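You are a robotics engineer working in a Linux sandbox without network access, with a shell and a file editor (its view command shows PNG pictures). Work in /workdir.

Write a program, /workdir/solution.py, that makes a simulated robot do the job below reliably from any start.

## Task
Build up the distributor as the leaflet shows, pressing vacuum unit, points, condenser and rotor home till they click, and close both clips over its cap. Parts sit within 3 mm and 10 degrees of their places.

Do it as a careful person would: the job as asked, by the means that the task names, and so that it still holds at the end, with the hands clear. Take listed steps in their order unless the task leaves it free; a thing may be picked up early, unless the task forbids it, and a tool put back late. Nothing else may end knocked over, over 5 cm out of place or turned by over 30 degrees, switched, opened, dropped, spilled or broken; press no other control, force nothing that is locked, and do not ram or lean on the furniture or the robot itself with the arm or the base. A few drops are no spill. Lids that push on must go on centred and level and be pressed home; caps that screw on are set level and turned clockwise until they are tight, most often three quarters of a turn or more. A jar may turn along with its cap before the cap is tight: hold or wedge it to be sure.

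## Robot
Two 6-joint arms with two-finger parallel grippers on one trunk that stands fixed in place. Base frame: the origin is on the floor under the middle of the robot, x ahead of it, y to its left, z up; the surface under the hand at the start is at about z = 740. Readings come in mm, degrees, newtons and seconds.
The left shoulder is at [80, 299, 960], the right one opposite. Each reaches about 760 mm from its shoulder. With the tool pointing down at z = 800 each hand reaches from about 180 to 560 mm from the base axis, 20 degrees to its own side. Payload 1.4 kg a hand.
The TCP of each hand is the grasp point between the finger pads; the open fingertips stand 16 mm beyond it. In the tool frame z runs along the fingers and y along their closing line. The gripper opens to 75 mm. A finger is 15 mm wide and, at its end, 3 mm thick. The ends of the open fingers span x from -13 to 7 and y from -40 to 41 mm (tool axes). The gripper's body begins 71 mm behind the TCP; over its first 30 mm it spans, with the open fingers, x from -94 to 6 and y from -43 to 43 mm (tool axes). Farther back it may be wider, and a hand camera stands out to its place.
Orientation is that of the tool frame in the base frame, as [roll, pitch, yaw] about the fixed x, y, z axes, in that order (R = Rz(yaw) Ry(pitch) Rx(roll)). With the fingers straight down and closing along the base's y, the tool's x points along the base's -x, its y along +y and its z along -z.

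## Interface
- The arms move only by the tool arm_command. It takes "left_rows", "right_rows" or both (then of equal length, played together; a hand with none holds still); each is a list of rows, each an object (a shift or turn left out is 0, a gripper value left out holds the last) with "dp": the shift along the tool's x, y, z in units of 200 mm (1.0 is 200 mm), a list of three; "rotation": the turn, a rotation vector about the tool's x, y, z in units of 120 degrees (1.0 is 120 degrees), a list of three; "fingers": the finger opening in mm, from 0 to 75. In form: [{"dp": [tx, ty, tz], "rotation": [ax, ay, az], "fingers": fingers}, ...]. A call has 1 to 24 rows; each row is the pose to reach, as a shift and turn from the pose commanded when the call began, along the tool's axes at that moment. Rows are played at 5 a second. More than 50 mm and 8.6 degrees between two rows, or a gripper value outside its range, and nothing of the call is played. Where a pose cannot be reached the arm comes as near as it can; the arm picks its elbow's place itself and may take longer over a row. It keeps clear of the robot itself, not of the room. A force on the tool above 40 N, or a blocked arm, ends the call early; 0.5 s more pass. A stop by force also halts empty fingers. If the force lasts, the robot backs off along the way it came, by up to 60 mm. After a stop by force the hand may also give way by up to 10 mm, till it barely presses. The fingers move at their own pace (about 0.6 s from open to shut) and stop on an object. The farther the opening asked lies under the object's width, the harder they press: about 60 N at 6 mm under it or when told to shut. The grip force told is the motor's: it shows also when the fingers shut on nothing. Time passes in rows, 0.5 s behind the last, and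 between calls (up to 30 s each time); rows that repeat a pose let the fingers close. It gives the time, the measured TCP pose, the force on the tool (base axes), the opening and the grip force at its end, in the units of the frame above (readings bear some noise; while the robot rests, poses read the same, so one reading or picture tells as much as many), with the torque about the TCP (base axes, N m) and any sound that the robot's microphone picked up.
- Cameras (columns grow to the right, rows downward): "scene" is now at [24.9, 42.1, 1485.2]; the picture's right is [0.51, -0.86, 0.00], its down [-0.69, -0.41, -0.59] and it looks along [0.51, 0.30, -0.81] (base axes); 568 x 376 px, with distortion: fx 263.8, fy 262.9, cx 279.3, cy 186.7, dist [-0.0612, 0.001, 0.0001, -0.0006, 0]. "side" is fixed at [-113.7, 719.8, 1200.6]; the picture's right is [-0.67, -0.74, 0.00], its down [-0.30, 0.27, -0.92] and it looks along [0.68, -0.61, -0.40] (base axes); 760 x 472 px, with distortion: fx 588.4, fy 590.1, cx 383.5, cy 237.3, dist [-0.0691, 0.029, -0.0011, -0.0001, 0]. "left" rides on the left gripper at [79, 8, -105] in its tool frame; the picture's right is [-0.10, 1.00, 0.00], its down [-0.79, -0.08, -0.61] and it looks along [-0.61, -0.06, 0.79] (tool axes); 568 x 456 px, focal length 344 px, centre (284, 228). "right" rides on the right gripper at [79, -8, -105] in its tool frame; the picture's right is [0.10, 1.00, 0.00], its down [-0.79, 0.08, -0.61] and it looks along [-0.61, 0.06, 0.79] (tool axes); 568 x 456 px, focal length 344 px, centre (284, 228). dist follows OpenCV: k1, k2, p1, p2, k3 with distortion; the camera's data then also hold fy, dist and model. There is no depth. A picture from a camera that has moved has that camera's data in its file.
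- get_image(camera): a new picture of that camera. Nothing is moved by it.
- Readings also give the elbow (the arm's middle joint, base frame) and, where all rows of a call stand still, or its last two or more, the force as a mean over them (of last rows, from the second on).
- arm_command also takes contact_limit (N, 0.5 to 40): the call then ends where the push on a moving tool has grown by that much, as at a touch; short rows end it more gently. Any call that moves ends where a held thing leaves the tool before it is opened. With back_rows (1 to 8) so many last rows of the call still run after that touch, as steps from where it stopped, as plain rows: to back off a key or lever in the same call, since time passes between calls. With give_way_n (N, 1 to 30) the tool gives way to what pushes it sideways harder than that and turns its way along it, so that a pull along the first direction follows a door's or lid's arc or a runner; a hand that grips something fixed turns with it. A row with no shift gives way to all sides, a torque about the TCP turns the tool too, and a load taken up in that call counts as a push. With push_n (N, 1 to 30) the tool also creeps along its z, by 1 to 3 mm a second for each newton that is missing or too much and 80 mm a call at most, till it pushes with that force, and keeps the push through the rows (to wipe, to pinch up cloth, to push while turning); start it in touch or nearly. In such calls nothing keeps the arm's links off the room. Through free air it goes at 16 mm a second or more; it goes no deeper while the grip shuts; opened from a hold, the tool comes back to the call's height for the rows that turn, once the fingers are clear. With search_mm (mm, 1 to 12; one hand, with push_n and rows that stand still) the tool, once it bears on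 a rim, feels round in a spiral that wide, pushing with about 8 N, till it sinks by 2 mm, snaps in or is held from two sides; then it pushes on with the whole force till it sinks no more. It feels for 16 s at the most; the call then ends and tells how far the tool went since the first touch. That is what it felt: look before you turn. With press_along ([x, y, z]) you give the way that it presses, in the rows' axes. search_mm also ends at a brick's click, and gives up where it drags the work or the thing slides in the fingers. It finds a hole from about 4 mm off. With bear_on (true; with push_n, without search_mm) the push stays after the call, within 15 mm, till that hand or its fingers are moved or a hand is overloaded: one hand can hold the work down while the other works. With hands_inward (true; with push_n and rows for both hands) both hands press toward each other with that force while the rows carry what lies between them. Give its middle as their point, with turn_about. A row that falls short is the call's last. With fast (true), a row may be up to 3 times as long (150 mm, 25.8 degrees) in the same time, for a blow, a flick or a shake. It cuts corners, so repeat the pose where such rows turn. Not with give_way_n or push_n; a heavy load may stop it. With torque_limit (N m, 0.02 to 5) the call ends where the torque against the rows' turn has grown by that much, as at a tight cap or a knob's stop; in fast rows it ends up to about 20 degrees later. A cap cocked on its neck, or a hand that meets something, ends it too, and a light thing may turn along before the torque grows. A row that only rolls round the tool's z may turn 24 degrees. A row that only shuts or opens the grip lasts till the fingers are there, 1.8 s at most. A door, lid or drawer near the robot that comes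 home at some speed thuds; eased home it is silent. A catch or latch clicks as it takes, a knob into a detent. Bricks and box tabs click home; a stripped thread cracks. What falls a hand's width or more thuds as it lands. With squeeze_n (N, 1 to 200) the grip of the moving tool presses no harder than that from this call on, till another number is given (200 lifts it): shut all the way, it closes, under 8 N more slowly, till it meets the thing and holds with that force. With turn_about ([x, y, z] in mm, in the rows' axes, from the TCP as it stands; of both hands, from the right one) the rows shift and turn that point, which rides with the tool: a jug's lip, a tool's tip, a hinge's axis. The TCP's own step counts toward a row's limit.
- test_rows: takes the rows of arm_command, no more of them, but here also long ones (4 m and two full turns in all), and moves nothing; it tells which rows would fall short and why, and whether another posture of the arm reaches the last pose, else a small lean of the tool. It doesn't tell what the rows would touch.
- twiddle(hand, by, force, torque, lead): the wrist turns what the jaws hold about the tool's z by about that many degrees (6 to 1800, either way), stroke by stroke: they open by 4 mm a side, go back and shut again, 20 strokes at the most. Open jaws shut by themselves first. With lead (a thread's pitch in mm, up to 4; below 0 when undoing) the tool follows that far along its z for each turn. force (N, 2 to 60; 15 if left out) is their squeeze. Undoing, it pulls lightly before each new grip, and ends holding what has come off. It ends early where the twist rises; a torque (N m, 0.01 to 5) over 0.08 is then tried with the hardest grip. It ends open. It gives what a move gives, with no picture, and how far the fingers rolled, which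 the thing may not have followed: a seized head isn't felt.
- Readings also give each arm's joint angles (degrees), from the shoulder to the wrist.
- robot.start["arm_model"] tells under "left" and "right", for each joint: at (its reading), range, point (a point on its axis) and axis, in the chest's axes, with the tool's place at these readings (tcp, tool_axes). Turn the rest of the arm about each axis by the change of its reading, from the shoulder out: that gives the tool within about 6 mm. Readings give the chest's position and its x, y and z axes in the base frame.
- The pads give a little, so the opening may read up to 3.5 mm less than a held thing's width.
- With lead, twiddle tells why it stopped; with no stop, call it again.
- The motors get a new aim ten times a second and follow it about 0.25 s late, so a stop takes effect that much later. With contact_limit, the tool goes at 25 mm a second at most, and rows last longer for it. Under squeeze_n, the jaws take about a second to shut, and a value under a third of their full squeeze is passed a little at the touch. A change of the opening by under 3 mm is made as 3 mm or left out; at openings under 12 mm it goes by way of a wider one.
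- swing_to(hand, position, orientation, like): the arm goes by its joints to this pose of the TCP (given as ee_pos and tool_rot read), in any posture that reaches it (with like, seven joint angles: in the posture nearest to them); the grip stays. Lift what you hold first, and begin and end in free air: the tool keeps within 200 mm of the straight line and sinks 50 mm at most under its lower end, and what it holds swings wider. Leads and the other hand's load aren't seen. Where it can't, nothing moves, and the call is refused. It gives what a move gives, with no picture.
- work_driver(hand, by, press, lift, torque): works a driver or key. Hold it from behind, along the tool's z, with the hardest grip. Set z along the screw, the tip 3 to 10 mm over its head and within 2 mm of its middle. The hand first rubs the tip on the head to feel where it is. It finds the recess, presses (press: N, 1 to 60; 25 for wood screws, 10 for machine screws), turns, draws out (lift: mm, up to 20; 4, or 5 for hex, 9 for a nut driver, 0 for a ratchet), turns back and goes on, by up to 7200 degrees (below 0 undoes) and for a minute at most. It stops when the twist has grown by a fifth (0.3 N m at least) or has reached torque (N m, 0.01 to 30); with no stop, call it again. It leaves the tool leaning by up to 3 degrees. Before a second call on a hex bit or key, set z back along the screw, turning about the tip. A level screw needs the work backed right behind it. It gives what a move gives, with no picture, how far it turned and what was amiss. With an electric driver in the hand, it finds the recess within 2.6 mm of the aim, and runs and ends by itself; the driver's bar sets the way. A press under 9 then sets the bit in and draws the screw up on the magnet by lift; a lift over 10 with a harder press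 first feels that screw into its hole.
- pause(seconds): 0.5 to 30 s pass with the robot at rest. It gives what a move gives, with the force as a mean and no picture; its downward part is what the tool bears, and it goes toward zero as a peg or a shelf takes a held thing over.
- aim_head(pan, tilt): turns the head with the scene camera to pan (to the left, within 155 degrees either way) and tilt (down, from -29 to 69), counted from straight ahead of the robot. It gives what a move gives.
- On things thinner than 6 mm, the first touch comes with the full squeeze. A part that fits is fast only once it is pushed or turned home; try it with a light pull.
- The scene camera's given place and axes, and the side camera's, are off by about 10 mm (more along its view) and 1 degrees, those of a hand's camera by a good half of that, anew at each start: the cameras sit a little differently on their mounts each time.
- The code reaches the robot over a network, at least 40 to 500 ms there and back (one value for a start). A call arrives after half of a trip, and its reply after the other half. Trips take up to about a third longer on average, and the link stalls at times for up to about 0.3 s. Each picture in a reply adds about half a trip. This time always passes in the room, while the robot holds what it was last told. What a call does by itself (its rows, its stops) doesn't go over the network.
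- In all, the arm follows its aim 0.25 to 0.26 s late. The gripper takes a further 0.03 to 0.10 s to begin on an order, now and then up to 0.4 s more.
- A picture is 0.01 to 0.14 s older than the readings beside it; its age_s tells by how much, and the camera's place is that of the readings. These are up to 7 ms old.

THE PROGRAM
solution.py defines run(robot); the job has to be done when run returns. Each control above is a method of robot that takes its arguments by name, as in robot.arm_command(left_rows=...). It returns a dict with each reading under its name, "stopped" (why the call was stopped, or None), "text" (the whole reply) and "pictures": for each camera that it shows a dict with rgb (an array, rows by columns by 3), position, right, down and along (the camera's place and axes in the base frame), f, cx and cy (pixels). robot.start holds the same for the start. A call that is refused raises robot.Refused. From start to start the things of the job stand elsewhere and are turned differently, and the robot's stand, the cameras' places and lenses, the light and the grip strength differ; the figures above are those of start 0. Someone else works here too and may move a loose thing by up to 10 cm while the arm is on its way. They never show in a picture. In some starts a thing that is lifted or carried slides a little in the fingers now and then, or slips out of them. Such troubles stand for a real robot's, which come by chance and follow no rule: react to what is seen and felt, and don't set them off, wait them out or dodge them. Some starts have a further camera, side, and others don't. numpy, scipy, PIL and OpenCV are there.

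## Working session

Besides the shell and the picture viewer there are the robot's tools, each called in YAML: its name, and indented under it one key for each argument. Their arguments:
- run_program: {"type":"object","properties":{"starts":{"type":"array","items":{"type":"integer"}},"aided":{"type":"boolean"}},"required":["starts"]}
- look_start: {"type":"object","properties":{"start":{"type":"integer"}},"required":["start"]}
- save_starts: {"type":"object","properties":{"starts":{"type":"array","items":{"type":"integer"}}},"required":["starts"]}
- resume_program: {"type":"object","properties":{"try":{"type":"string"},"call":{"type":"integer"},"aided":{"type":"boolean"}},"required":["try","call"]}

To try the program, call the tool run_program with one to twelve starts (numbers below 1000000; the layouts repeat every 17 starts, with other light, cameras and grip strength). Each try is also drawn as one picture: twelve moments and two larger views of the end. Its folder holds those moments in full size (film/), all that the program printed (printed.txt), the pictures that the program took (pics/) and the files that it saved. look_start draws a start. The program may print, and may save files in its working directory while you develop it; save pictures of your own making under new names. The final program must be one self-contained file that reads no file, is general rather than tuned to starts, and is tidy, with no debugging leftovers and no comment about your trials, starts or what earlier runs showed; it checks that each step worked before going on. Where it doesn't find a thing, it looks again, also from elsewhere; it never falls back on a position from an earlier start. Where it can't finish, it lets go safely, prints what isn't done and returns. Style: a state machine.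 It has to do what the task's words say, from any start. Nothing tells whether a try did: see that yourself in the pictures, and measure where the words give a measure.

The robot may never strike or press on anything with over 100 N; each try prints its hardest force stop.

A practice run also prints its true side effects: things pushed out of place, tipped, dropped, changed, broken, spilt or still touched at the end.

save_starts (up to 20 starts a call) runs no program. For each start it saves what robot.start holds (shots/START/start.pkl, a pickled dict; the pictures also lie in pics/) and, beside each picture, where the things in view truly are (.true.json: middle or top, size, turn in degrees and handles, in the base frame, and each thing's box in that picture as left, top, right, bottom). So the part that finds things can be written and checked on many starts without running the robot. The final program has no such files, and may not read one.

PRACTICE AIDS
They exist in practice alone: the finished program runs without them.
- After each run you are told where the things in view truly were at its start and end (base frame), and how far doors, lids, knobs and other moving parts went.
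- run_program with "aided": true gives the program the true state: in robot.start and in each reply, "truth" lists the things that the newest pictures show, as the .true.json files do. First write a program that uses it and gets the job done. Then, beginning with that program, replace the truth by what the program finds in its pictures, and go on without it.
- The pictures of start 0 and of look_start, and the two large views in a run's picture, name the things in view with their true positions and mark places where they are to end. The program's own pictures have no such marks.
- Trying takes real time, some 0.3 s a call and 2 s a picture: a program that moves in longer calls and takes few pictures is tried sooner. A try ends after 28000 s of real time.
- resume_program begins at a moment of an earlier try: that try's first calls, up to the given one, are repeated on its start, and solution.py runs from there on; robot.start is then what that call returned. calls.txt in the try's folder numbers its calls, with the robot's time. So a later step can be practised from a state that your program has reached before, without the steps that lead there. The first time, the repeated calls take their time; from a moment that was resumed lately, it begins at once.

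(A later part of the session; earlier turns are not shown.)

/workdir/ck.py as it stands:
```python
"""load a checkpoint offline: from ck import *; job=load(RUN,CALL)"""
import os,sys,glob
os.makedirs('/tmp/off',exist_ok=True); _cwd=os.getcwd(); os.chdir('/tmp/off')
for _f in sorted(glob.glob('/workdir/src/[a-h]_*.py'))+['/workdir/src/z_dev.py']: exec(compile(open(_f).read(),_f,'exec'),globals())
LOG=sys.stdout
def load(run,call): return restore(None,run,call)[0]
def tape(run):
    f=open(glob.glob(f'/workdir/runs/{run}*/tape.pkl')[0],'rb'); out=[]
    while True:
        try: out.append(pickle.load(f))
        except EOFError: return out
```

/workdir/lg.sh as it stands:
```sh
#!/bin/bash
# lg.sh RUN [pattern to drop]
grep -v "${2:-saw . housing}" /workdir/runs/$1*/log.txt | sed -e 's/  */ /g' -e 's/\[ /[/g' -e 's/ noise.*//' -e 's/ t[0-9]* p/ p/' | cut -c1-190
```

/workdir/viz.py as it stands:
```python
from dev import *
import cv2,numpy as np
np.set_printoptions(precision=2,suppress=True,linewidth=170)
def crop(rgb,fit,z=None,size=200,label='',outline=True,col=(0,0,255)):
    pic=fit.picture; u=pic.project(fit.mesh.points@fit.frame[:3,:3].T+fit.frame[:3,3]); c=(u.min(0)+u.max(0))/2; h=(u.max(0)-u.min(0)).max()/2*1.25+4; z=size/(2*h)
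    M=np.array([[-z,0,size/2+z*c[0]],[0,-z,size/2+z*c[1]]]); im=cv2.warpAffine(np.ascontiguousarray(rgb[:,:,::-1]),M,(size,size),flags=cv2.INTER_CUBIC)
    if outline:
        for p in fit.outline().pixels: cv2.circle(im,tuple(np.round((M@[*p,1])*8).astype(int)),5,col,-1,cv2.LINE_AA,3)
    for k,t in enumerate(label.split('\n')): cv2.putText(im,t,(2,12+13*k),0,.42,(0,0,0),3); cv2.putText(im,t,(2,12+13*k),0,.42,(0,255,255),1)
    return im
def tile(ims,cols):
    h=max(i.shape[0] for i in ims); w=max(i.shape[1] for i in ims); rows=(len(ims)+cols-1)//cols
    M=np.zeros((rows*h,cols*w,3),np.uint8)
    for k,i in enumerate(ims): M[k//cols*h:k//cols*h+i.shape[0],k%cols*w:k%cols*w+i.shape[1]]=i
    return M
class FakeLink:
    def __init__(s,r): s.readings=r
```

```bash
cd /workdir && ./lg.sh 037_start1 'saw . \|glide\|held' | awk '/STATE press/{f=1} f' | cut -c1-190 | head -40; echo; tail -12 runs/037_start6/log.txt | sed -e 's/  */ /g' | cut -c1-200; tail -3 runs/037_start6/printed.txt
```

```text
/workdir/runs/037_start1/log.txt:[50 p17] STATE press 
/workdir/runs/037_start1/log.txt:[51 p17] wiggle [-2.3 0.7 -1. ] -> [-0.7 1. -0.6] F [-5.9 0.4 -0.3]
/workdir/runs/037_start1/log.txt:[52 p17] push 8 miss [-0.7 0.7 0. ] F [-4.7 -0.2 -0.9] clicks 0
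/workdir/runs/037_start1/log.txt:[53 p17] push 14 miss [-0.3 2.1 0.1] F [-2.3 -0.5 -1.7] clicks 0
/workdir/runs/037_start1/log.txt:[54 p17] push 19 miss [-0.3 2.2 0.2] F [-4.6 -0.4 -0.8] clicks 0
/workdir/runs/037_start1/log.txt:[55 p17] TEXT stopped in row 10 (left hand): the arm was blocked; the commanded pose is now the measured one snap [] []
/workdir/runs/037_start1/log.txt:[55 p17] push 24 miss [-0.4 1.7 -0.1] F [-0.8 -1.6 -4.5] clicks 1
/workdir/runs/037_start1/log.txt:[55 p17] STATE release 
/workdir/runs/037_start1/log.txt:[56 p17] push 0 miss [0.7 0.4 -0.2] F [2.1 -1.7 1.6] clicks 1
/workdir/runs/037_start1/log.txt:[59 p17] STATE check 
/workdir/runs/037_start1/log.txt:[60 p18] STATE choose 
/workdir/runs/037_start1/log.txt:[60 p18] STATE approach plate left tilt 30/30 w23.2 cost 3.6 final True firm True shoved False from [623.87 207.9 748.95] to [518.73 176.72 813.99]
/workdir/runs/037_start1/log.txt:[65 p19] STATE grip 
/workdir/runs/037_start1/log.txt:[76 p21] STATE convey 
/workdir/runs/037_start1/log.txt:[76 p21] STATE line_up plate left tilt 30/30 w23.2 cost 0.8 final True firm True shoved False from [624.55 209. 748.82] to [518.72 176.73 814. ]
/workdir/runs/037_start1/log.txt:[78 p22] SIGHT miss [2.82 -0.4 36.11] rot [-0.3 -0.8 2.9] F [0.3 -0.2 -1. ] truth [([511.0, 175.0, 859.0], -89.0, 1)]
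/workdir/runs/037_start1/log.txt:[80 p23] SIGHT miss [1.01 0.64 19.29] rot [0.2 -0.2 0.5] F [0. 0.1 -0.7] truth [([510.0, 176.0, 842.0], -91.0, 0)]
/workdir/runs/037_start1/log.txt:[80 p23] STATE insert 
/workdir/runs/037_start1/log.txt:[87 p23] wiggle [1.3 -0.4 8.6] -> [-0.4 0.9 0.2] F [-2.9 0.7 -0.6]
/workdir/runs/037_start1/log.txt:[88 p24] SIGHT miss [-0.32 0.43 0.69] rot [-2. -0.7 -1.6] F [-2.9 0.7 -0.6] truth [([508.0, 175.0, 823.0], -93.0, 1)]
/workdir/runs/037_start1/log.txt:[89 p24] STATE bed_in 
/workdir/runs/037_start1/log.txt:[90 p24] wiggle [0.2 -0.5 1.1] -> [-0.4 -0.3 0.1] F [-0.9 -0.9 1.7]
/workdir/runs/037_start1/log.txt:[91 p25] SIGHT miss [-0.09 -0.22 0.39] rot [-1.5 -0.4 -1.8] F [-0.9 -0.9 1.7] truth [([509.0, 175.0, 823.0], -92.0, 0)]
/workdir/runs/037_start1/log.txt:[91 p25] STATE release 
/workdir/runs/037_start1/log.txt:[92 p25] push 0 miss [0.3 0.7 1. ] F [-2.8 0. -2.5] clicks 1
/workdir/runs/037_start1/log.txt:[95 p25] STATE check 
/workdir/runs/037_start1/log.txt:[98 p27] STATE choose 
/workdir/runs/037_start1/log.txt:[98 p27] STATE approach points left tilt 45/-21 w28 cost 5.2 final False firm True shoved False from [432.33 167.32 747. ] to [350.31 199.43 743.1 ]
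/workdir/runs/037_start1/log.txt:[101 p28] STATE grip 
/workdir/runs/037_start1/log.txt:[102 p28] TEXT stopped in row 15 (left hand): the force on the tool passed its limit at 43 N (the readings are from after the stop); the commanded pose is no
/workdir/runs/037_start1/log.txt:[102 p28] SETBACK grip the left arm was stopped: stopped in row 15 (left hand): the force on the tool passed its limit at 43 N (the readings are from after t
/workdir/runs/037_start1/log.txt:[102 p28] STATE recover 
/workdir/runs/037_start1/log.txt:[104 p28] TEXT stopped in row 12 (left hand): the force on the tool passed its limit at 44 N (the readings are from after the stop); the commanded pose is no
/workdir/runs/037_start1/log.txt:[104 p28] SETBACK recover the left arm was stopped: stopped in row 12 (left hand): the force on the tool passed its limit at 44 N (the readings are from afte
/workdir/runs/037_start1/log.txt:[104 p28] STATE recover 
/workdir/runs/037_start1/log.txt:[105 p28] STATE choose 
/workdir/runs/037_start1/log.txt:[105 p28] STATE approach points right tilt 45/-21 w28 cost 5.9 final False firm True shoved False from [432.04 167.31 746.97] to [347.25 -0.57 742.97]
/workdir/runs/037_start1/log.txt:[112 p29] STATE grip 
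/workdir/runs/037_start1/log.txt:[123 p31] SETBACK grip the points is not seen in the fingers
/workdir/runs/037_start1/log.txt:[123 p31] STATE recover 

[267 t588 p67] STATE check 
[268 t588 p68] STATE choose 
[268 t588 p68] STATE approach shaft left tilt -5/-6 w11.6 cost 5.5 final False firm True shoved False from [393.43 93.44 763.64] to [386.53 314.16 743.01]
[272 t601 p69] saw l shaft 0.47 0.53 0.93 at [392.08 92.41 763.26] miss [-0.9 -0.06 0.42 0. 0. 0. ] noise [ 0. -0.01 0.02 0. 0. 0. ] -0.1
[272 t601 p69] STATE grip 
[273 t605 p69] glide [-1.5 1.6 -2. ] lag [ 0.2 0.8 -0.7 0.3 0.3 -0.1]
[274 t605 p70] saw l shaft 0.51 0.46 0.93 at [392.02 93.08 763.93] miss [-1.34 0.56 -0.4 -0.1 0.18 0.07] noise [-0.14 0.1 0.18 -0.04 -0.02 -0. ] -0.1
[275 t607 p70] glide [-0.7 -0.7 1.8] lag [ 0.1 0.8 -0.3 -0.3 0.4 0.3]
[276 t609 p70] glide [ 1.1 -0.8 1.6] lag [-0.3 0.7 0.6 -0.7 0.4 0.1]
[277 t612 p70] glide [ 1.7 -1.1 1.5] lag [-0.3 -0.3 0.4 -0.2 0.3 0. ]
[278 t614 p70] glide [0.6 0.4 1.4] lag [-0.2 1. -0.4 0.3 0.2 -0.2]
[279 t616 p70] glide [-0. -0.2 1.4] lag [-0.2 0.9 0.3 -0.3 -0.3 -0.2]
Setback: the left arm finds no route
```

```bash
cd /workdir && ls runs/037_start1/film runs/037_start6/film; python3 g1.py 037_start2 rotor "[96,97,98,99,101]" 300 1 1.6; cp v/a.png v/b.png; grep "saw . rotor" runs/037_start2/log.txt | sed -e 's/  */ /g' | cut -c1-130; free -m
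```

```text
runs/037_start1/film:
00_0s.png
01_26s.png
02_55s.png
03_94s.png
04_120s.png
05_151s.png
06_204s.png
07_258s.png
08_326s.png
09_423s.png
10_540s.png
11_635s.png

runs/037_start6/film:
00_0s.png
01_28s.png
02_57s.png
03_103s.png
04_131s.png
05_173s.png
06_213s.png
07_266s.png
08_331s.png
09_420s.png
10_522s.png
11_616s.png
[23 t53 p9] saw l rotor 0.63 0.77 1.00 at [ 314.18 -115.33 748.95] miss [ 0. -0. 0.31 -0.02 -0.03 -0. ] noise [-0. 0.01 -0. 0. 0. 
[419 t1075 p96] saw r rotor 0.64 0.71 1.00 at [ 314.29 -115.17 748.98] miss [ 0. 0. 0.33 0.01 -0.02 0. ] noise [ 0.05 0.19 -0.23 -
[421 t1079 p97] saw r rotor 0.63 0.68 1.00 at [ 314.23 -115.11 749.03] miss [-0.03 -0.39 0.37 -0.06 -0.05 -0.23] noise [ 0.1 -0.01
               total        used        free      shared  buff/cache   available
Mem:            3984         361        3359          13         488        3622
Swap:              0           0           0
```

View /workdir/v/b.png

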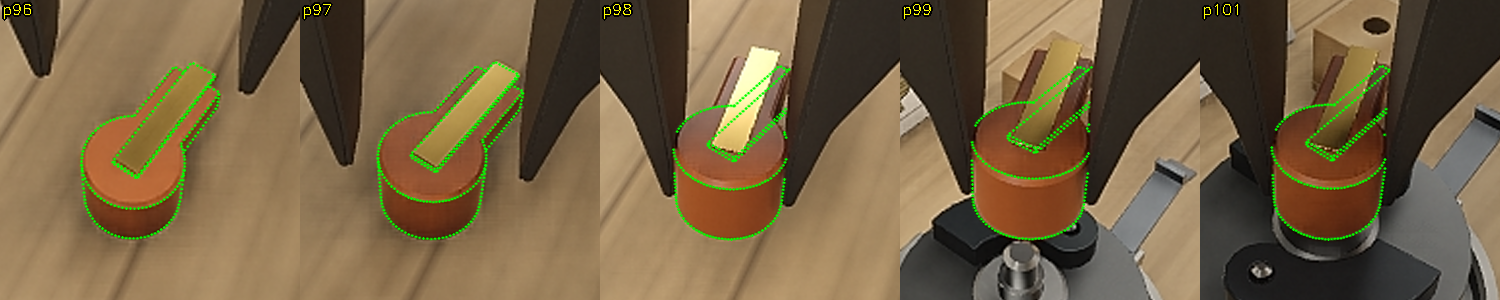

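View /workdir/runs/037_start1/film.png

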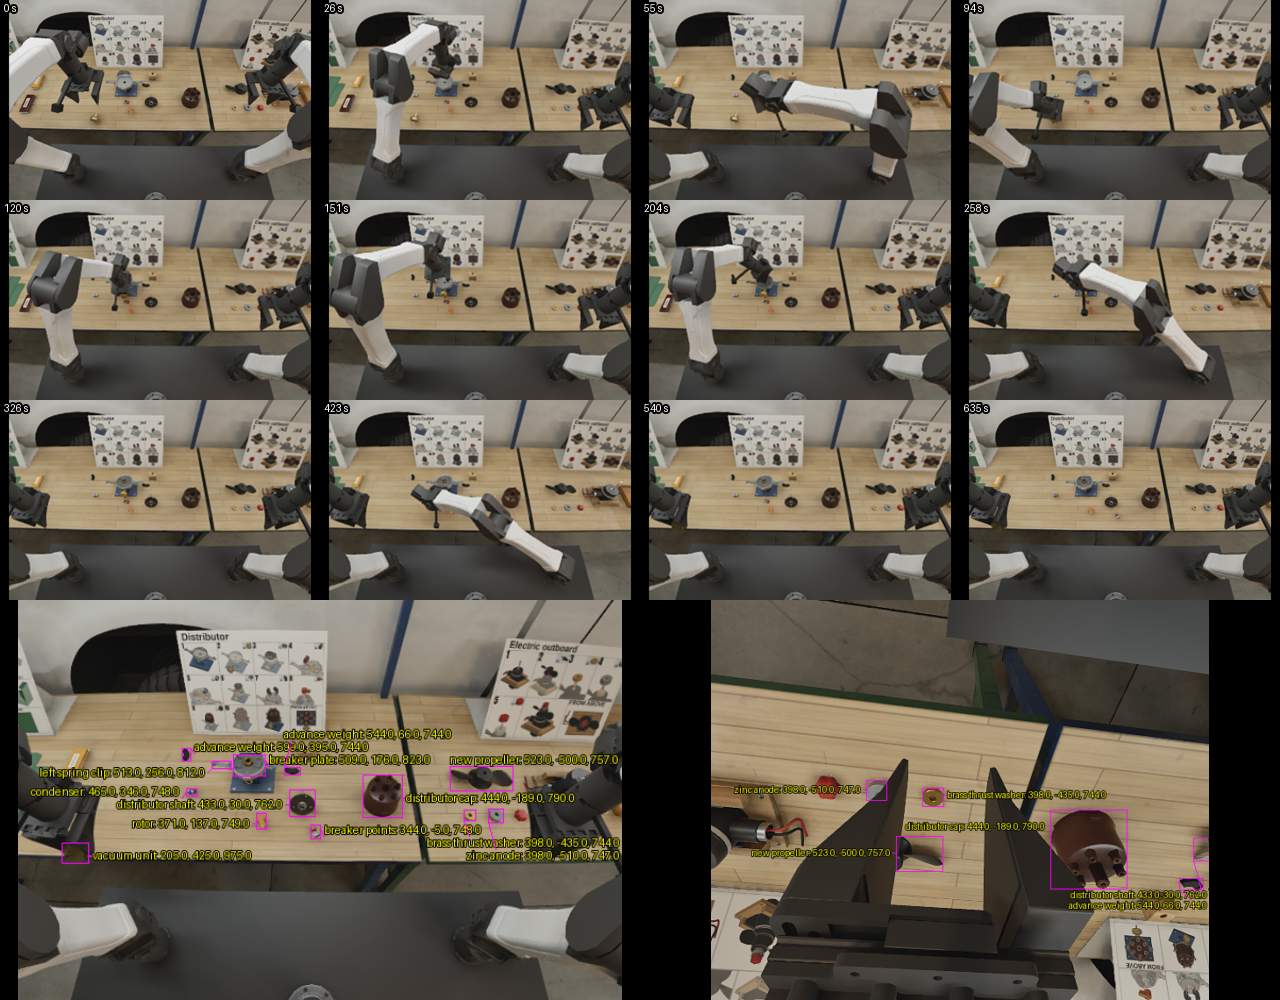

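```bash
cd /workdir && wc -l src/*.py && cat src/h_job.py
```

```text
   199 src/a_geom.py
   158 src/b_models.py
   321 src/c_fit.py
   277 src/d_arm.py
   314 src/e_world.py
   413 src/f_plan.py
   166 src/g_crew.py
   503 src/h_job.py
    86 src/kin0.py
   132 src/z_dev.py
  2569 total
# ----------------------------------------------------------------------------------------------
# The job as a state machine: each state does one step, checks it and returns the next state
# ----------------------------------------------------------------------------------------------

HOVER = 55
PATIENCE = 24
PRESSES = (8, 14, 19, 24, 29, 34)
GRIP_SPREAD = np.array([1.0, 0.7, 1.0, 2.0, 4.0, 3.0])
FINGER_FACES = np.array([[1, 0, 0], [0, cos(12), sin(12)], [0, -cos(12), sin(12)], [-cos(42), 0, sin(42)]])
CLIP_ARC = [(62, 100), (42, 108)] + [(35 + angle / 18, angle) for angle in range(98, 0, -8)]
ASIDES = [0.55 * math.sqrt(max(k - 1, 0)) * np.array([cos(137 * k), sin(137 * k)]) for k in range(14)]


class Job(Crew):
    def __init__(self, robot):
        super().__init__(robot)
        self.step, self.seated, self.open_clips = 0, [], [1, -1]
        self.part = self.move = self.way_out = self.last_place = None
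        self.tries, self.clicks, self.shunned, self.unhemmed = 0, 0, [], []

    # ---- what is where

    @property
    def seat(self):
        return SEATS[self.step]

    @property
    def loose(self):
        return [thing for thing in self.world.things if thing.kind in GRASPS and thing not in self.seated]

    def others(self, *parts):
        return [thing for thing in self.world.things if thing not in parts]

    def base_frame(self, seat):
        """Where a seat's base is, or will be."""
        placed = [thing.frame for thing in [self.housing] + self.seated if thing.kind is seat.base]
        return placed[0] if placed else self.housing.frame @ [s for s in SEATS if s.kind is seat.base][-1].frames[0]

    def track_assembly(self, view):
        for thing in [self.housing] + [thing for thing in self.seated if thing.kind in (PLATE, SHAFT)]:
            self.world.track(view, thing)

    def free_spots(self, part):
        """Some places on the bare bench where a part could be laid down."""
        radius = part.kind.mesh.radius
        places = carry(self.housing.frame, [(x, y, 0) for x in range(-170, 60, 25) for y in range(-380, 381, 25)
                                            if math.hypot(x, y) > 140 + radius])
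        places = np.array([place for place in places if place[0] > 270
                           and points_gap(self.others(part), place[None] + 15 * UP, 200) > radius + 35])
        handy = [(360, 0), (400, 150), (400, -150), (400, 300), (400, -300), part.middle[:2]]
        return np.unique([places[np.linalg.norm(places[:, :2] - near, axis=1).argmin()] for near in handy], axis=0)

    # ---- planning

    def planner(self, part, others):
        seat = next(seat for seat in SEATS[self.step:] if seat.kind is part.kind)
        shunned = [(arm, tool) for kind, arm, tool in self.shunned if kind is part.kind]
        return Planner(self.arms, others, part, seat, self.base_frame(seat), shunned)

    def best_move(self, parts, leave_out=()):
        """The best move that brings one of these parts to its seat or nearer to it."""
        moves = []
        for part in parts:
            planner = self.planner(part, self.others(part, *leave_out))
            moves.append(planner.plan(self.free_spots(part)))
        return min(filter(None, moves), key=lambda move: move.cost + 4 * (not move.final), default=None)

    def rescue(self):
        """The move that takes a later part from where the assembly would come to hem it in."""
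        for part in self.loose:
            turn = next(index for index, seat in enumerate(SEATS) if seat.kind is part.kind)
            if turn > self.step and part not in self.unhemmed:
                ahead = SEATS[self.step:turn]
                then = [thing for thing in self.others(part) if thing.kind not in [seat.kind for seat in ahead]]
                then += [Thing(seat.kind, self.base_frame(seat) @ seat.frames[0]) for seat in ahead]
                later = min(self.planner(part, then).picks().values(), default=math.inf)
                if later < 5:
                    self.unhemmed.append(part)
                    continue
                planner = self.planner(part, self.others(part))
                picks = planner.picks()
                if not picks and not self.unblock([part]):
                    return planner.shove()
                if min(picks.values(), default=math.inf) < later - 1.5:
                    return planner.relay(picks, self.free_spots(part))
        return None

    def unblock(self, parts):
        """The move of a loose part that is in the way of these."""
        def nearness(thing):
            return min(norm(thing.middle - other.middle) for other in parts + [self.housing]) - thing.kind.mesh.radius

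        near = sorted((thing for thing in self.loose if thing not in parts), key=nearness)
        count = next((count for count in range(1, len(near) + 1) if self.best_move(parts, near[:count])), 0)
        for blocker in reversed(near[:count]):
            planner = self.planner(blocker, self.others(blocker))
            move = planner.relay(planner.picks(), self.free_spots(blocker))
            if move:
                return move
        return None

    # ---- states: finding and choosing

    def start(self):
        self.survey()
        return self.choose

    def choose(self):
        """Plans the next move."""
        self.tries += 1
        if self.tries > PATIENCE:
            return self.give_up
        if self.step == len(SEATS):
            return self.close_clip if self.open_clips else self.finish
        due = [part for part in self.loose if part.kind is self.seat.kind]
        if not due:
            return self.seek
        self.move = (self.rescue() or self.best_move(due) or self.unblock(due)
                     or self.planner(due[0], self.others(due[0])).shove())
        if self.move is None:
            self.last_place = due[0].middle
            self.world.things.remove(due[0])
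            raise Setback(f"no way was found to seat the {self.seat.kind.name}")
        self.part = self.move.part
        return self.approach

    def seek(self):
        """Searches the bench for the part that is due, first round where it was last."""
        kind, region = self.seat.kind, self.bench()
        near = 0 if self.last_place is None else np.linalg.norm((GRID - self.last_place)[..., :2], axis=2)
        for view in self.sweep(region * (1 + 30 * np.exp(-(near / 110) ** 2)), 14):
            self.study(view, [kind], region, anyhow=True)
            if any(part.kind is kind for part in self.loose):
                return self.choose
        self.tries += 6
        raise Setback(f"the {kind.name} was not found")

    # ---- states: taking a part

    def grasp_pose(self, height):
        return shift(0, 0, height) @ self.part.frame @ self.move.grasp.tool

    def approach(self):
        """Hovers over the part and makes sure that it still lies as planned."""
        arm, old = self.move.arm, self.part
        self.travel(arm, raised(arm, self.grasp_pose(0), HOVER), self.move.grasp.opening)
        view, planned = self.look(arm), carry(old.frame, old.kind.mesh.points)
        if norm(old.middle - self.housing.middle) < 170:
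            self.track_assembly(view)
        self.last_place, self.part = old.middle, self.world.find_again(view, old)
        if self.part is None:
            raise Setback(f"the {old.kind.name} is no longer where it was")
        moved = np.linalg.norm(carry(self.part.frame, old.kind.mesh.points) - planned, axis=1).max()
        return self.choose if moved > 7 else self.shove if self.move.shoved else self.grip

    def shove(self):
        """Shoves a part that the fingers cannot get round to a better place."""
        arm, part, goal = self.move.arm, self.part, self.move.goal
        self.way_out = self.grasp_pose(25)
        arm.glide(self.grasp_pose(12), 4)
        arm.settle(self.grasp_pose(0), 1.5)
        arm.glide(goal @ self.move.grasp.tool, 2, free=False)
        self.world.things.remove(part)
        self.leave(goal, resting_doubt(part.kind, goal, 10, 20))
        return self.choose

    def grip(self):
        """Goes down round the part, closes the fingers and lifts it."""
        arm, part = self.move.arm, self.part
        self.way_out = self.grasp_pose(25)
        arm.glide(self.grasp_pose(18), 4)
        if not self.world.track(self.look(arm), part):
            raise Setback(f"the {part.kind.name} is not between the fingers")
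        arm.glide(self.grasp_pose(5), 2.5)
        arm.settle(self.grasp_pose(0), 0.9)
        self.close_on(inv(arm.tool) @ part.frame)
        self.world.things.remove(part)
        if not (self.move.final and self.seat.turned_in):
            sunk = part.kind is SHAFT and part.frame[2, 2] > 0.95
            arm.glide(shift(0, 0, 48 if sunk else 12) @ arm.tool, 2.5, free=False)
            self.rise(arm, 30)
        self.way_out = None
        if not self.world.track_load(self.look(arm), inv(self.move.grasp.square)):
            raise Setback(f"the {part.kind.name} is not seen in the fingers")
        return self.convey

    def close_on(self, held):
        """Shuts the fingers on the part, which lies at this frame in the tool's axes."""
        arm, grasp, kind = self.move.arm, self.move.grasp, self.part.kind
        arm.set_fingers(0)
        if not grasp.width - 5 < arm.opening < grasp.width + 4:
            raise Setback(f"the fingers did not close on the {kind.name} as they should")
        held = shift(0, -carry(held, grasp.middle)[1], 0) @ held
        arm.load = Thing(kind, held, doubt_about(held, carry(held, grasp.middle), GRIP_SPREAD))
        if kind in ROUND_GRIPS:
            arm.load.doubt[5, 5] += 8 ** 2

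    def sight(self):
        """Measures the load and what it is to go into."""
        view = self.look(self.move.arm)
        if not self.world.track_load(view):
            raise Setback(f"the {self.part.kind.name} is not seen in the fingers")
        self.track_assembly(view)

    def convey(self):
        """Plans again with the grasp as it turned out."""
        arm, planned = self.move.arm, self.move
        grasp = Grasp(inv(arm.load.frame), planned.grasp.middle, planned.grasp.width, planned.grasp.play,
                      firm=planned.grasp.firm)
        planner, held = self.planner(self.part, self.world.things), {(arm, grasp): 0}
        move = planner.seatings(held, least_room=-0.8).get((arm, grasp)) if planned.final else None
        self.move = (move or planner.relay(held, self.free_spots(self.part))
                     or Move(0, self.part, arm, grasp, self.part.frame))
        return self.line_up if self.move.final else self.set_down

    def set_down(self):
        """Lays the part on the bench."""
        arm, kind, goal = self.move.arm, self.part.kind, self.move.goal
        self.travel(arm, raised(arm, goal @ inv(arm.load.frame), 25))
        self.world.track_load(self.look(arm))
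        arm.glide(shift(0, 0, 4) @ goal @ inv(arm.load.frame), 3)
        arm.glide(shift(0, 0, -1) @ goal @ inv(arm.load.frame), free=False)
        arm.set_fingers(self.move.grasp.opening)
        self.leave(kind.lying_near(goal), resting_doubt(kind, goal, 6, 10))
        return self.choose

    def leave(self, frame, doubt):
        """Notes where the part was left and draws the fingers up from it."""
        arm = self.move.arm
        self.part, arm.load, self.way_out = Thing(self.part.kind, frame, doubt), None, None
        self.world.things.append(self.part)
        arm.glide(shift(0, 0, 18) @ arm.tool, 3, free=False)

    # ---- states: seating a part

    @property
    def way(self):
        return self.base_frame(self.seat)[:3, :3] @ self.seat.way

    def place_near(self, frame):
        """Of the places that the seat allows, the one nearest to a frame."""
        return min((self.base_frame(self.seat) @ place for place in self.seat.frames),
                   key=lambda place: norm(step_between(place, frame)))

    @property
    def goal(self):
        return self.place_near(self.move.goal)

    def across(self, amounts):
        """A vector at right angles to the way in."""
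        first = unit(np.cross(self.way, (0, 1, 0) if self.seat.way[2] else UP))
        return amounts[0] * first + amounts[1] * np.cross(self.way, first)

    def seat_pose(self, out, aside=(0, 0), twist=0):
        """The tool's pose with the part so far out of its seat, aside, and twisted about the way in."""
        part = self.goal @ pose(rotmat(self.seat.way * twist))
        return shift(*(self.across(aside) - self.way * out)) @ part @ inv(self.move.arm.load.frame)

    def offset(self, aside=(0, 0)):
        """How far the load is out of its seat, and how far off the line that leads there."""
        arm = self.move.arm
        miss = ((arm.tool - self.seat_pose(0, aside)) @ arm.load.frame)[:3, 3]
        return -miss @ self.way, norm(np.cross(miss, self.way))

    def line_up(self):
        """Brings the part before the mouth of its seat."""
        arm, seat, self.clicks = self.move.arm, self.seat, self.link.clicks
        if not seat.turned_in:
            gap = next((gap for gap in (24, 20, 16)
                        if joint_room(arm.joints_for(self.seat_pose(seat.mouth + gap))) > 1), 12)
            self.travel(arm, arm.reach(self.seat_pose(seat.mouth + gap)))
            self.way_out = self.seat_pose(seat.mouth + 12)
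            self.sight()
        arm.glide(self.seat_pose(seat.mouth + 8), 3)
        self.sight()
        return self.insert

    def ease(self):
        """Takes the strain off the arm where the load is."""
        arm = self.move.arm
        arm.bear(arm.reach(self.seat_pose(self.offset()[0] + 0.5)), [np.zeros(3)], self.goal[:3, 3])

    def wiggle(self, out, force, twist, aside=(0, 0)):
        """Presses the load lightly and twists it to and fro."""
        arm = self.move.arm
        path = [arm.reach(self.seat_pose(out, aside, twist * sin(angle))) for angle in range(0, 361, 24)]
        arm.follow(path, arm.strain(force * self.way, self.goal[:3, 3]), free=False)

    def creep_up(self, aside):
        """Comes close to the mouth in short steps that correct the load's place across the way."""
        arm, mouth = self.move.arm, self.seat.mouth
        for gap in (4.5, 2.5, 2, 1.5, 1.5):
            arm.glide(self.seat_pose(mouth + gap, aside), 1)
            out, off = self.offset(aside)
            if gap < 3 and off < 0.5 or out < mouth + 0.5 and off < 1:
                break

    def insert(self):
        """Slides the part in, and tries again, more and more aside, while it stays on the rim."""
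        arm, seat = self.move.arm, self.seat
        for aside in ASIDES:
            self.creep_up(aside)
            arm.glide(self.seat_pose(seat.inside - 2, aside), 0.9, free=False)
            self.wiggle(seat.inside - 2, 2 * (not seat.let_go), 10 if seat.turned_in else 3, aside)
            self.sight()
            if self.offset()[0] < seat.inside:
                arm.glide(self.seat_pose(seat.let_go), 2, free=False)
                return self.press if seat.clicks else self.bed_in
            self.ease()
            arm.glide(self.seat_pose(seat.mouth + 8), 2.5)
        raise Setback(f"the {seat.kind.name} does not go in")

    def bed_in(self):
        """Works a part that does not click down into its seat and sets its turn right."""
        arm = self.move.arm
        if not self.seat.let_go:
            self.wiggle(0, 4, 3)
            self.sight()
            if abs(step_between(self.goal, arm.tool @ arm.load.frame)[5]) > 2:
                arm.glide(self.seat_pose(0), 1, free=False)
        return self.release

    @property
    def clicked(self):
        return self.link.clicks > self.clicks

    def press_till_click(self, arm, tool, way, point):
        """Presses in short strokes, harder and harder. A stroke that is stopped has pressed all the same."""
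        for force in PRESSES:
            if not self.clicked:
                with contextlib.suppress(Setback):
                    arm.bear(arm.reach(tool), [force * way] * 3 + [3 * way], point)
        return self.clicked

    def press(self):
        """Presses the part home."""
        self.wiggle(0, 4, 3)
        home = self.press_till_click(self.move.arm, self.seat_pose(0), self.way, self.goal[:3, 3])
        return self.release if home else self.shift_grip

    def shift_grip(self):
        """Lets the part right itself in its seat and takes it again, farther from the rim."""
        arm, grasp = self.move.arm, self.move.grasp
        self.tries += 2
        if grasp.shifted:
            raise Setback(f"the {self.part.kind.name} does not click")
        grasp.shifted = True
        self.ease()
        arm.set_fingers(grasp.opening)
        arm.glide(shift(*(-3.5 * self.way)) @ arm.tool)
        self.close_on(inv(arm.tool) @ shift(*(-1.5 * self.way)) @ self.goal)
        self.sight()
        return self.press

    def release(self):
        """Takes the strain off the arm and lets go of the part in its seat."""
        arm = self.move.arm
        self.ease()
        arm.set_fingers(self.move.grasp.opening)
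        self.leave(self.goal, doubt_about(self.goal, self.goal[:3, 3], [1.5, 1.5, 3, 2, 2, 6]))
        self.rise(arm, 35)
        return self.check

    def sits(self):
        """Whether the part that was let go is within the seat's tolerance."""
        frame, middle = self.part.frame, self.part.kind.mesh.middle
        place = self.place_near(frame)
        errors = norm(carry(frame - place, middle)), norm(step_between(place, frame)[3:])
        return all(np.less(errors, self.seat.tolerance))

    def check(self):
        """Makes sure that the part has clicked, or else that it is seen to sit in its place."""
        part, view = self.part, self.look(self.move.arm)
        if not (self.seat.clicks and self.clicked):
            for distance in (160, 200, 240, None):
                if view:
                    self.track_assembly(view)
                if view and self.world.track(view, part) and self.sits() or distance is None:
                    break
                view = self.look_at(part.middle, distance + 2 * part.kind.mesh.radius)
            if part not in self.world.marks:
                self.last_place = part.middle
                self.world.things.remove(part)
                raise Setback(f"the {part.kind.name} is not seen in its seat")
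            if not self.sits():
                raise Setback(f"the {part.kind.name} does not sit right")
        self.step, self.tries, self.shunned = self.step + 1, 0, []
        if self.step < len(SEATS) and self.seat.turned_in:
            if not self.sits():
                return self.choose
            self.step += 1
        if part.kind is SHAFT and part.frame[:3, 0] @ self.housing.frame[:3, 0] < 0:
            self.world.turn_round(part)
        self.seated.append(part)
        return self.choose

    # ---- states: the clips and the end

    def clip_way(self, side, rot):
        """Tool poses that bring the shut fingertips under a clip's tab and lift it up to the cap."""
        hinge = clip_frame(self.housing.frame, side, 0)
        return [pose(hinge[:3, :3] @ rot, carry(hinge, (0, radius * sin(angle), radius * cos(angle))))
                @ shift(*-FINGERTIP) for radius, angle in CLIP_ARC]

    def plan_clip(self, side):
        """The arm that closes a clip best, and the tool's turn in the axes of the clip's hinge."""
        options, inward = [], -side * self.housing.frame[:3, 1]
        for swing, lean, roll in itertools.product(range(-75, 76, 15), (55, 45, 35, 25), range(0, 360, 15)):
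            rot = rz(swing) @ rx(-lean) @ rz(roll) @ DOWN
            ramp = (FINGER_FACES @ rot[2]).max()
            way = self.clip_way(side, rot) if ramp > sin(21) else []
            for arm in self.arms:
                path = [arm.joints_for(tool) for tool in way[::2] + way[-1:]]
                if path and min(map(joint_room, path)) > 4:
                    strain = arm.strain(25 * inward, carry(way[-1], FINGERTIP), path[-1])
                    cost = 10 * max(0, 0.65 - ramp) + abs(swing) / 40 + np.abs(strain).max() / 10
                    options.append((cost + max(0, 2 - joint_room(path[-1] + strain)) / 4, arm, rot, path))
        best = None
        for cost, arm, rot, path in sorted(options, key=lambda option: option[0]):
            if best is None or cost < best[0]:
                away = min(arm_gap(self.others(*self.seated, self.housing, *self.world.find(CLIP)), arm, joints, 0)
                           for joints in path)
                close = min(things_gap(self.seated, shift(*(-12 * inward)) @ arm.tool_at(joints), 0) for joints in path)
                cost += max(0, 15 - away) / 3 + max(0, 15 - close) / 2
                if away > 4 and close > 10 and (best is None or cost < best[0]):
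                    best = cost, arm, rot
        if best is None:
            raise Setback("a clip is out of reach")
        return best[1:]

    def close_clip(self):
        """Lifts a clip with the fingertips and presses it over the cap till it clicks."""
        side, self.move, self.clicks = self.open_clips[0], None, self.link.clicks
        arm, rot = self.plan_clip(side)
        self.travel(arm, arm.reach(self.clip_way(side, rot)[0]), 0)
        self.track_assembly(self.look(arm))
        way, inward = self.clip_way(side, rot), -side * self.housing.frame[:3, 1]
        self.way_out = shift(*(-50 * inward)) @ way[-1]
        arm.glide(way[1], 3)
        arm.follow([arm.reach(tool) for tool in way[2:]], free=False)
        if not self.press_till_click(arm, way[-1], inward, carry(way[-1], FINGERTIP)):
            raise Setback("a clip does not click")
        self.open_clips.pop(0)
        self.back_out(arm)
        return self.choose

    def finish(self):
        self.park()
        print("The distributor is built up and both clips are closed.")

    # ---- states: after a setback

    def after(self, setback):
        print(f"Setback: {setback}")
        self.tries += 1
        return self.recover if self.tries < PATIENCE + 6 else self.give_up

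    def back_out(self, arm):
        way_out, self.way_out = self.way_out, None
        if way_out is not None:
            arm.glide(way_out, 3, free=False)

    def recover(self):
        """Backs out of where the arm was stopped, and has what it still holds laid down."""
        arm, move = self.working, self.move
        if self.floor:
            return self.start
        if move and arm is move.arm:
            self.shunned.append((move.part.kind, arm, move.grasp.tool))
            if arm.load:
                arm.set_fingers(0)
            if arm.load and arm.opening < move.grasp.width - 5:
                self.last_place, arm.load = carry(arm.tool, arm.load.middle), None
            if arm.load is None:
                arm.set_fingers(move.grasp.opening)
            elif move.final and (self.seat.turned_in or self.way_out is not None and self.clicked):
                return self.release
        if arm:
            self.back_out(arm)
        if arm and arm.load:
            move.final = False
            return self.convey
        return self.choose

    def give_up(self):
        """Lets go, clears the hands and tells what is left to do."""
        left = [seat.kind.name for seat in SEATS[self.step:] if not seat.turned_in or seat is self.seat]
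        print("Not done:", ", ".join(left + ["clip"] * len(self.open_clips)))
        with contextlib.suppress(Setback):
            if self.working and self.working.load:
                self.working.load = None
                self.working.set_fingers(self.move.grasp.opening)
            self.park()


def run(robot):
    job = Job(robot)
    state = job.start
    while state:
        try:
            state = state()
        except Setback as setback:
            state = job.after(setback)
```

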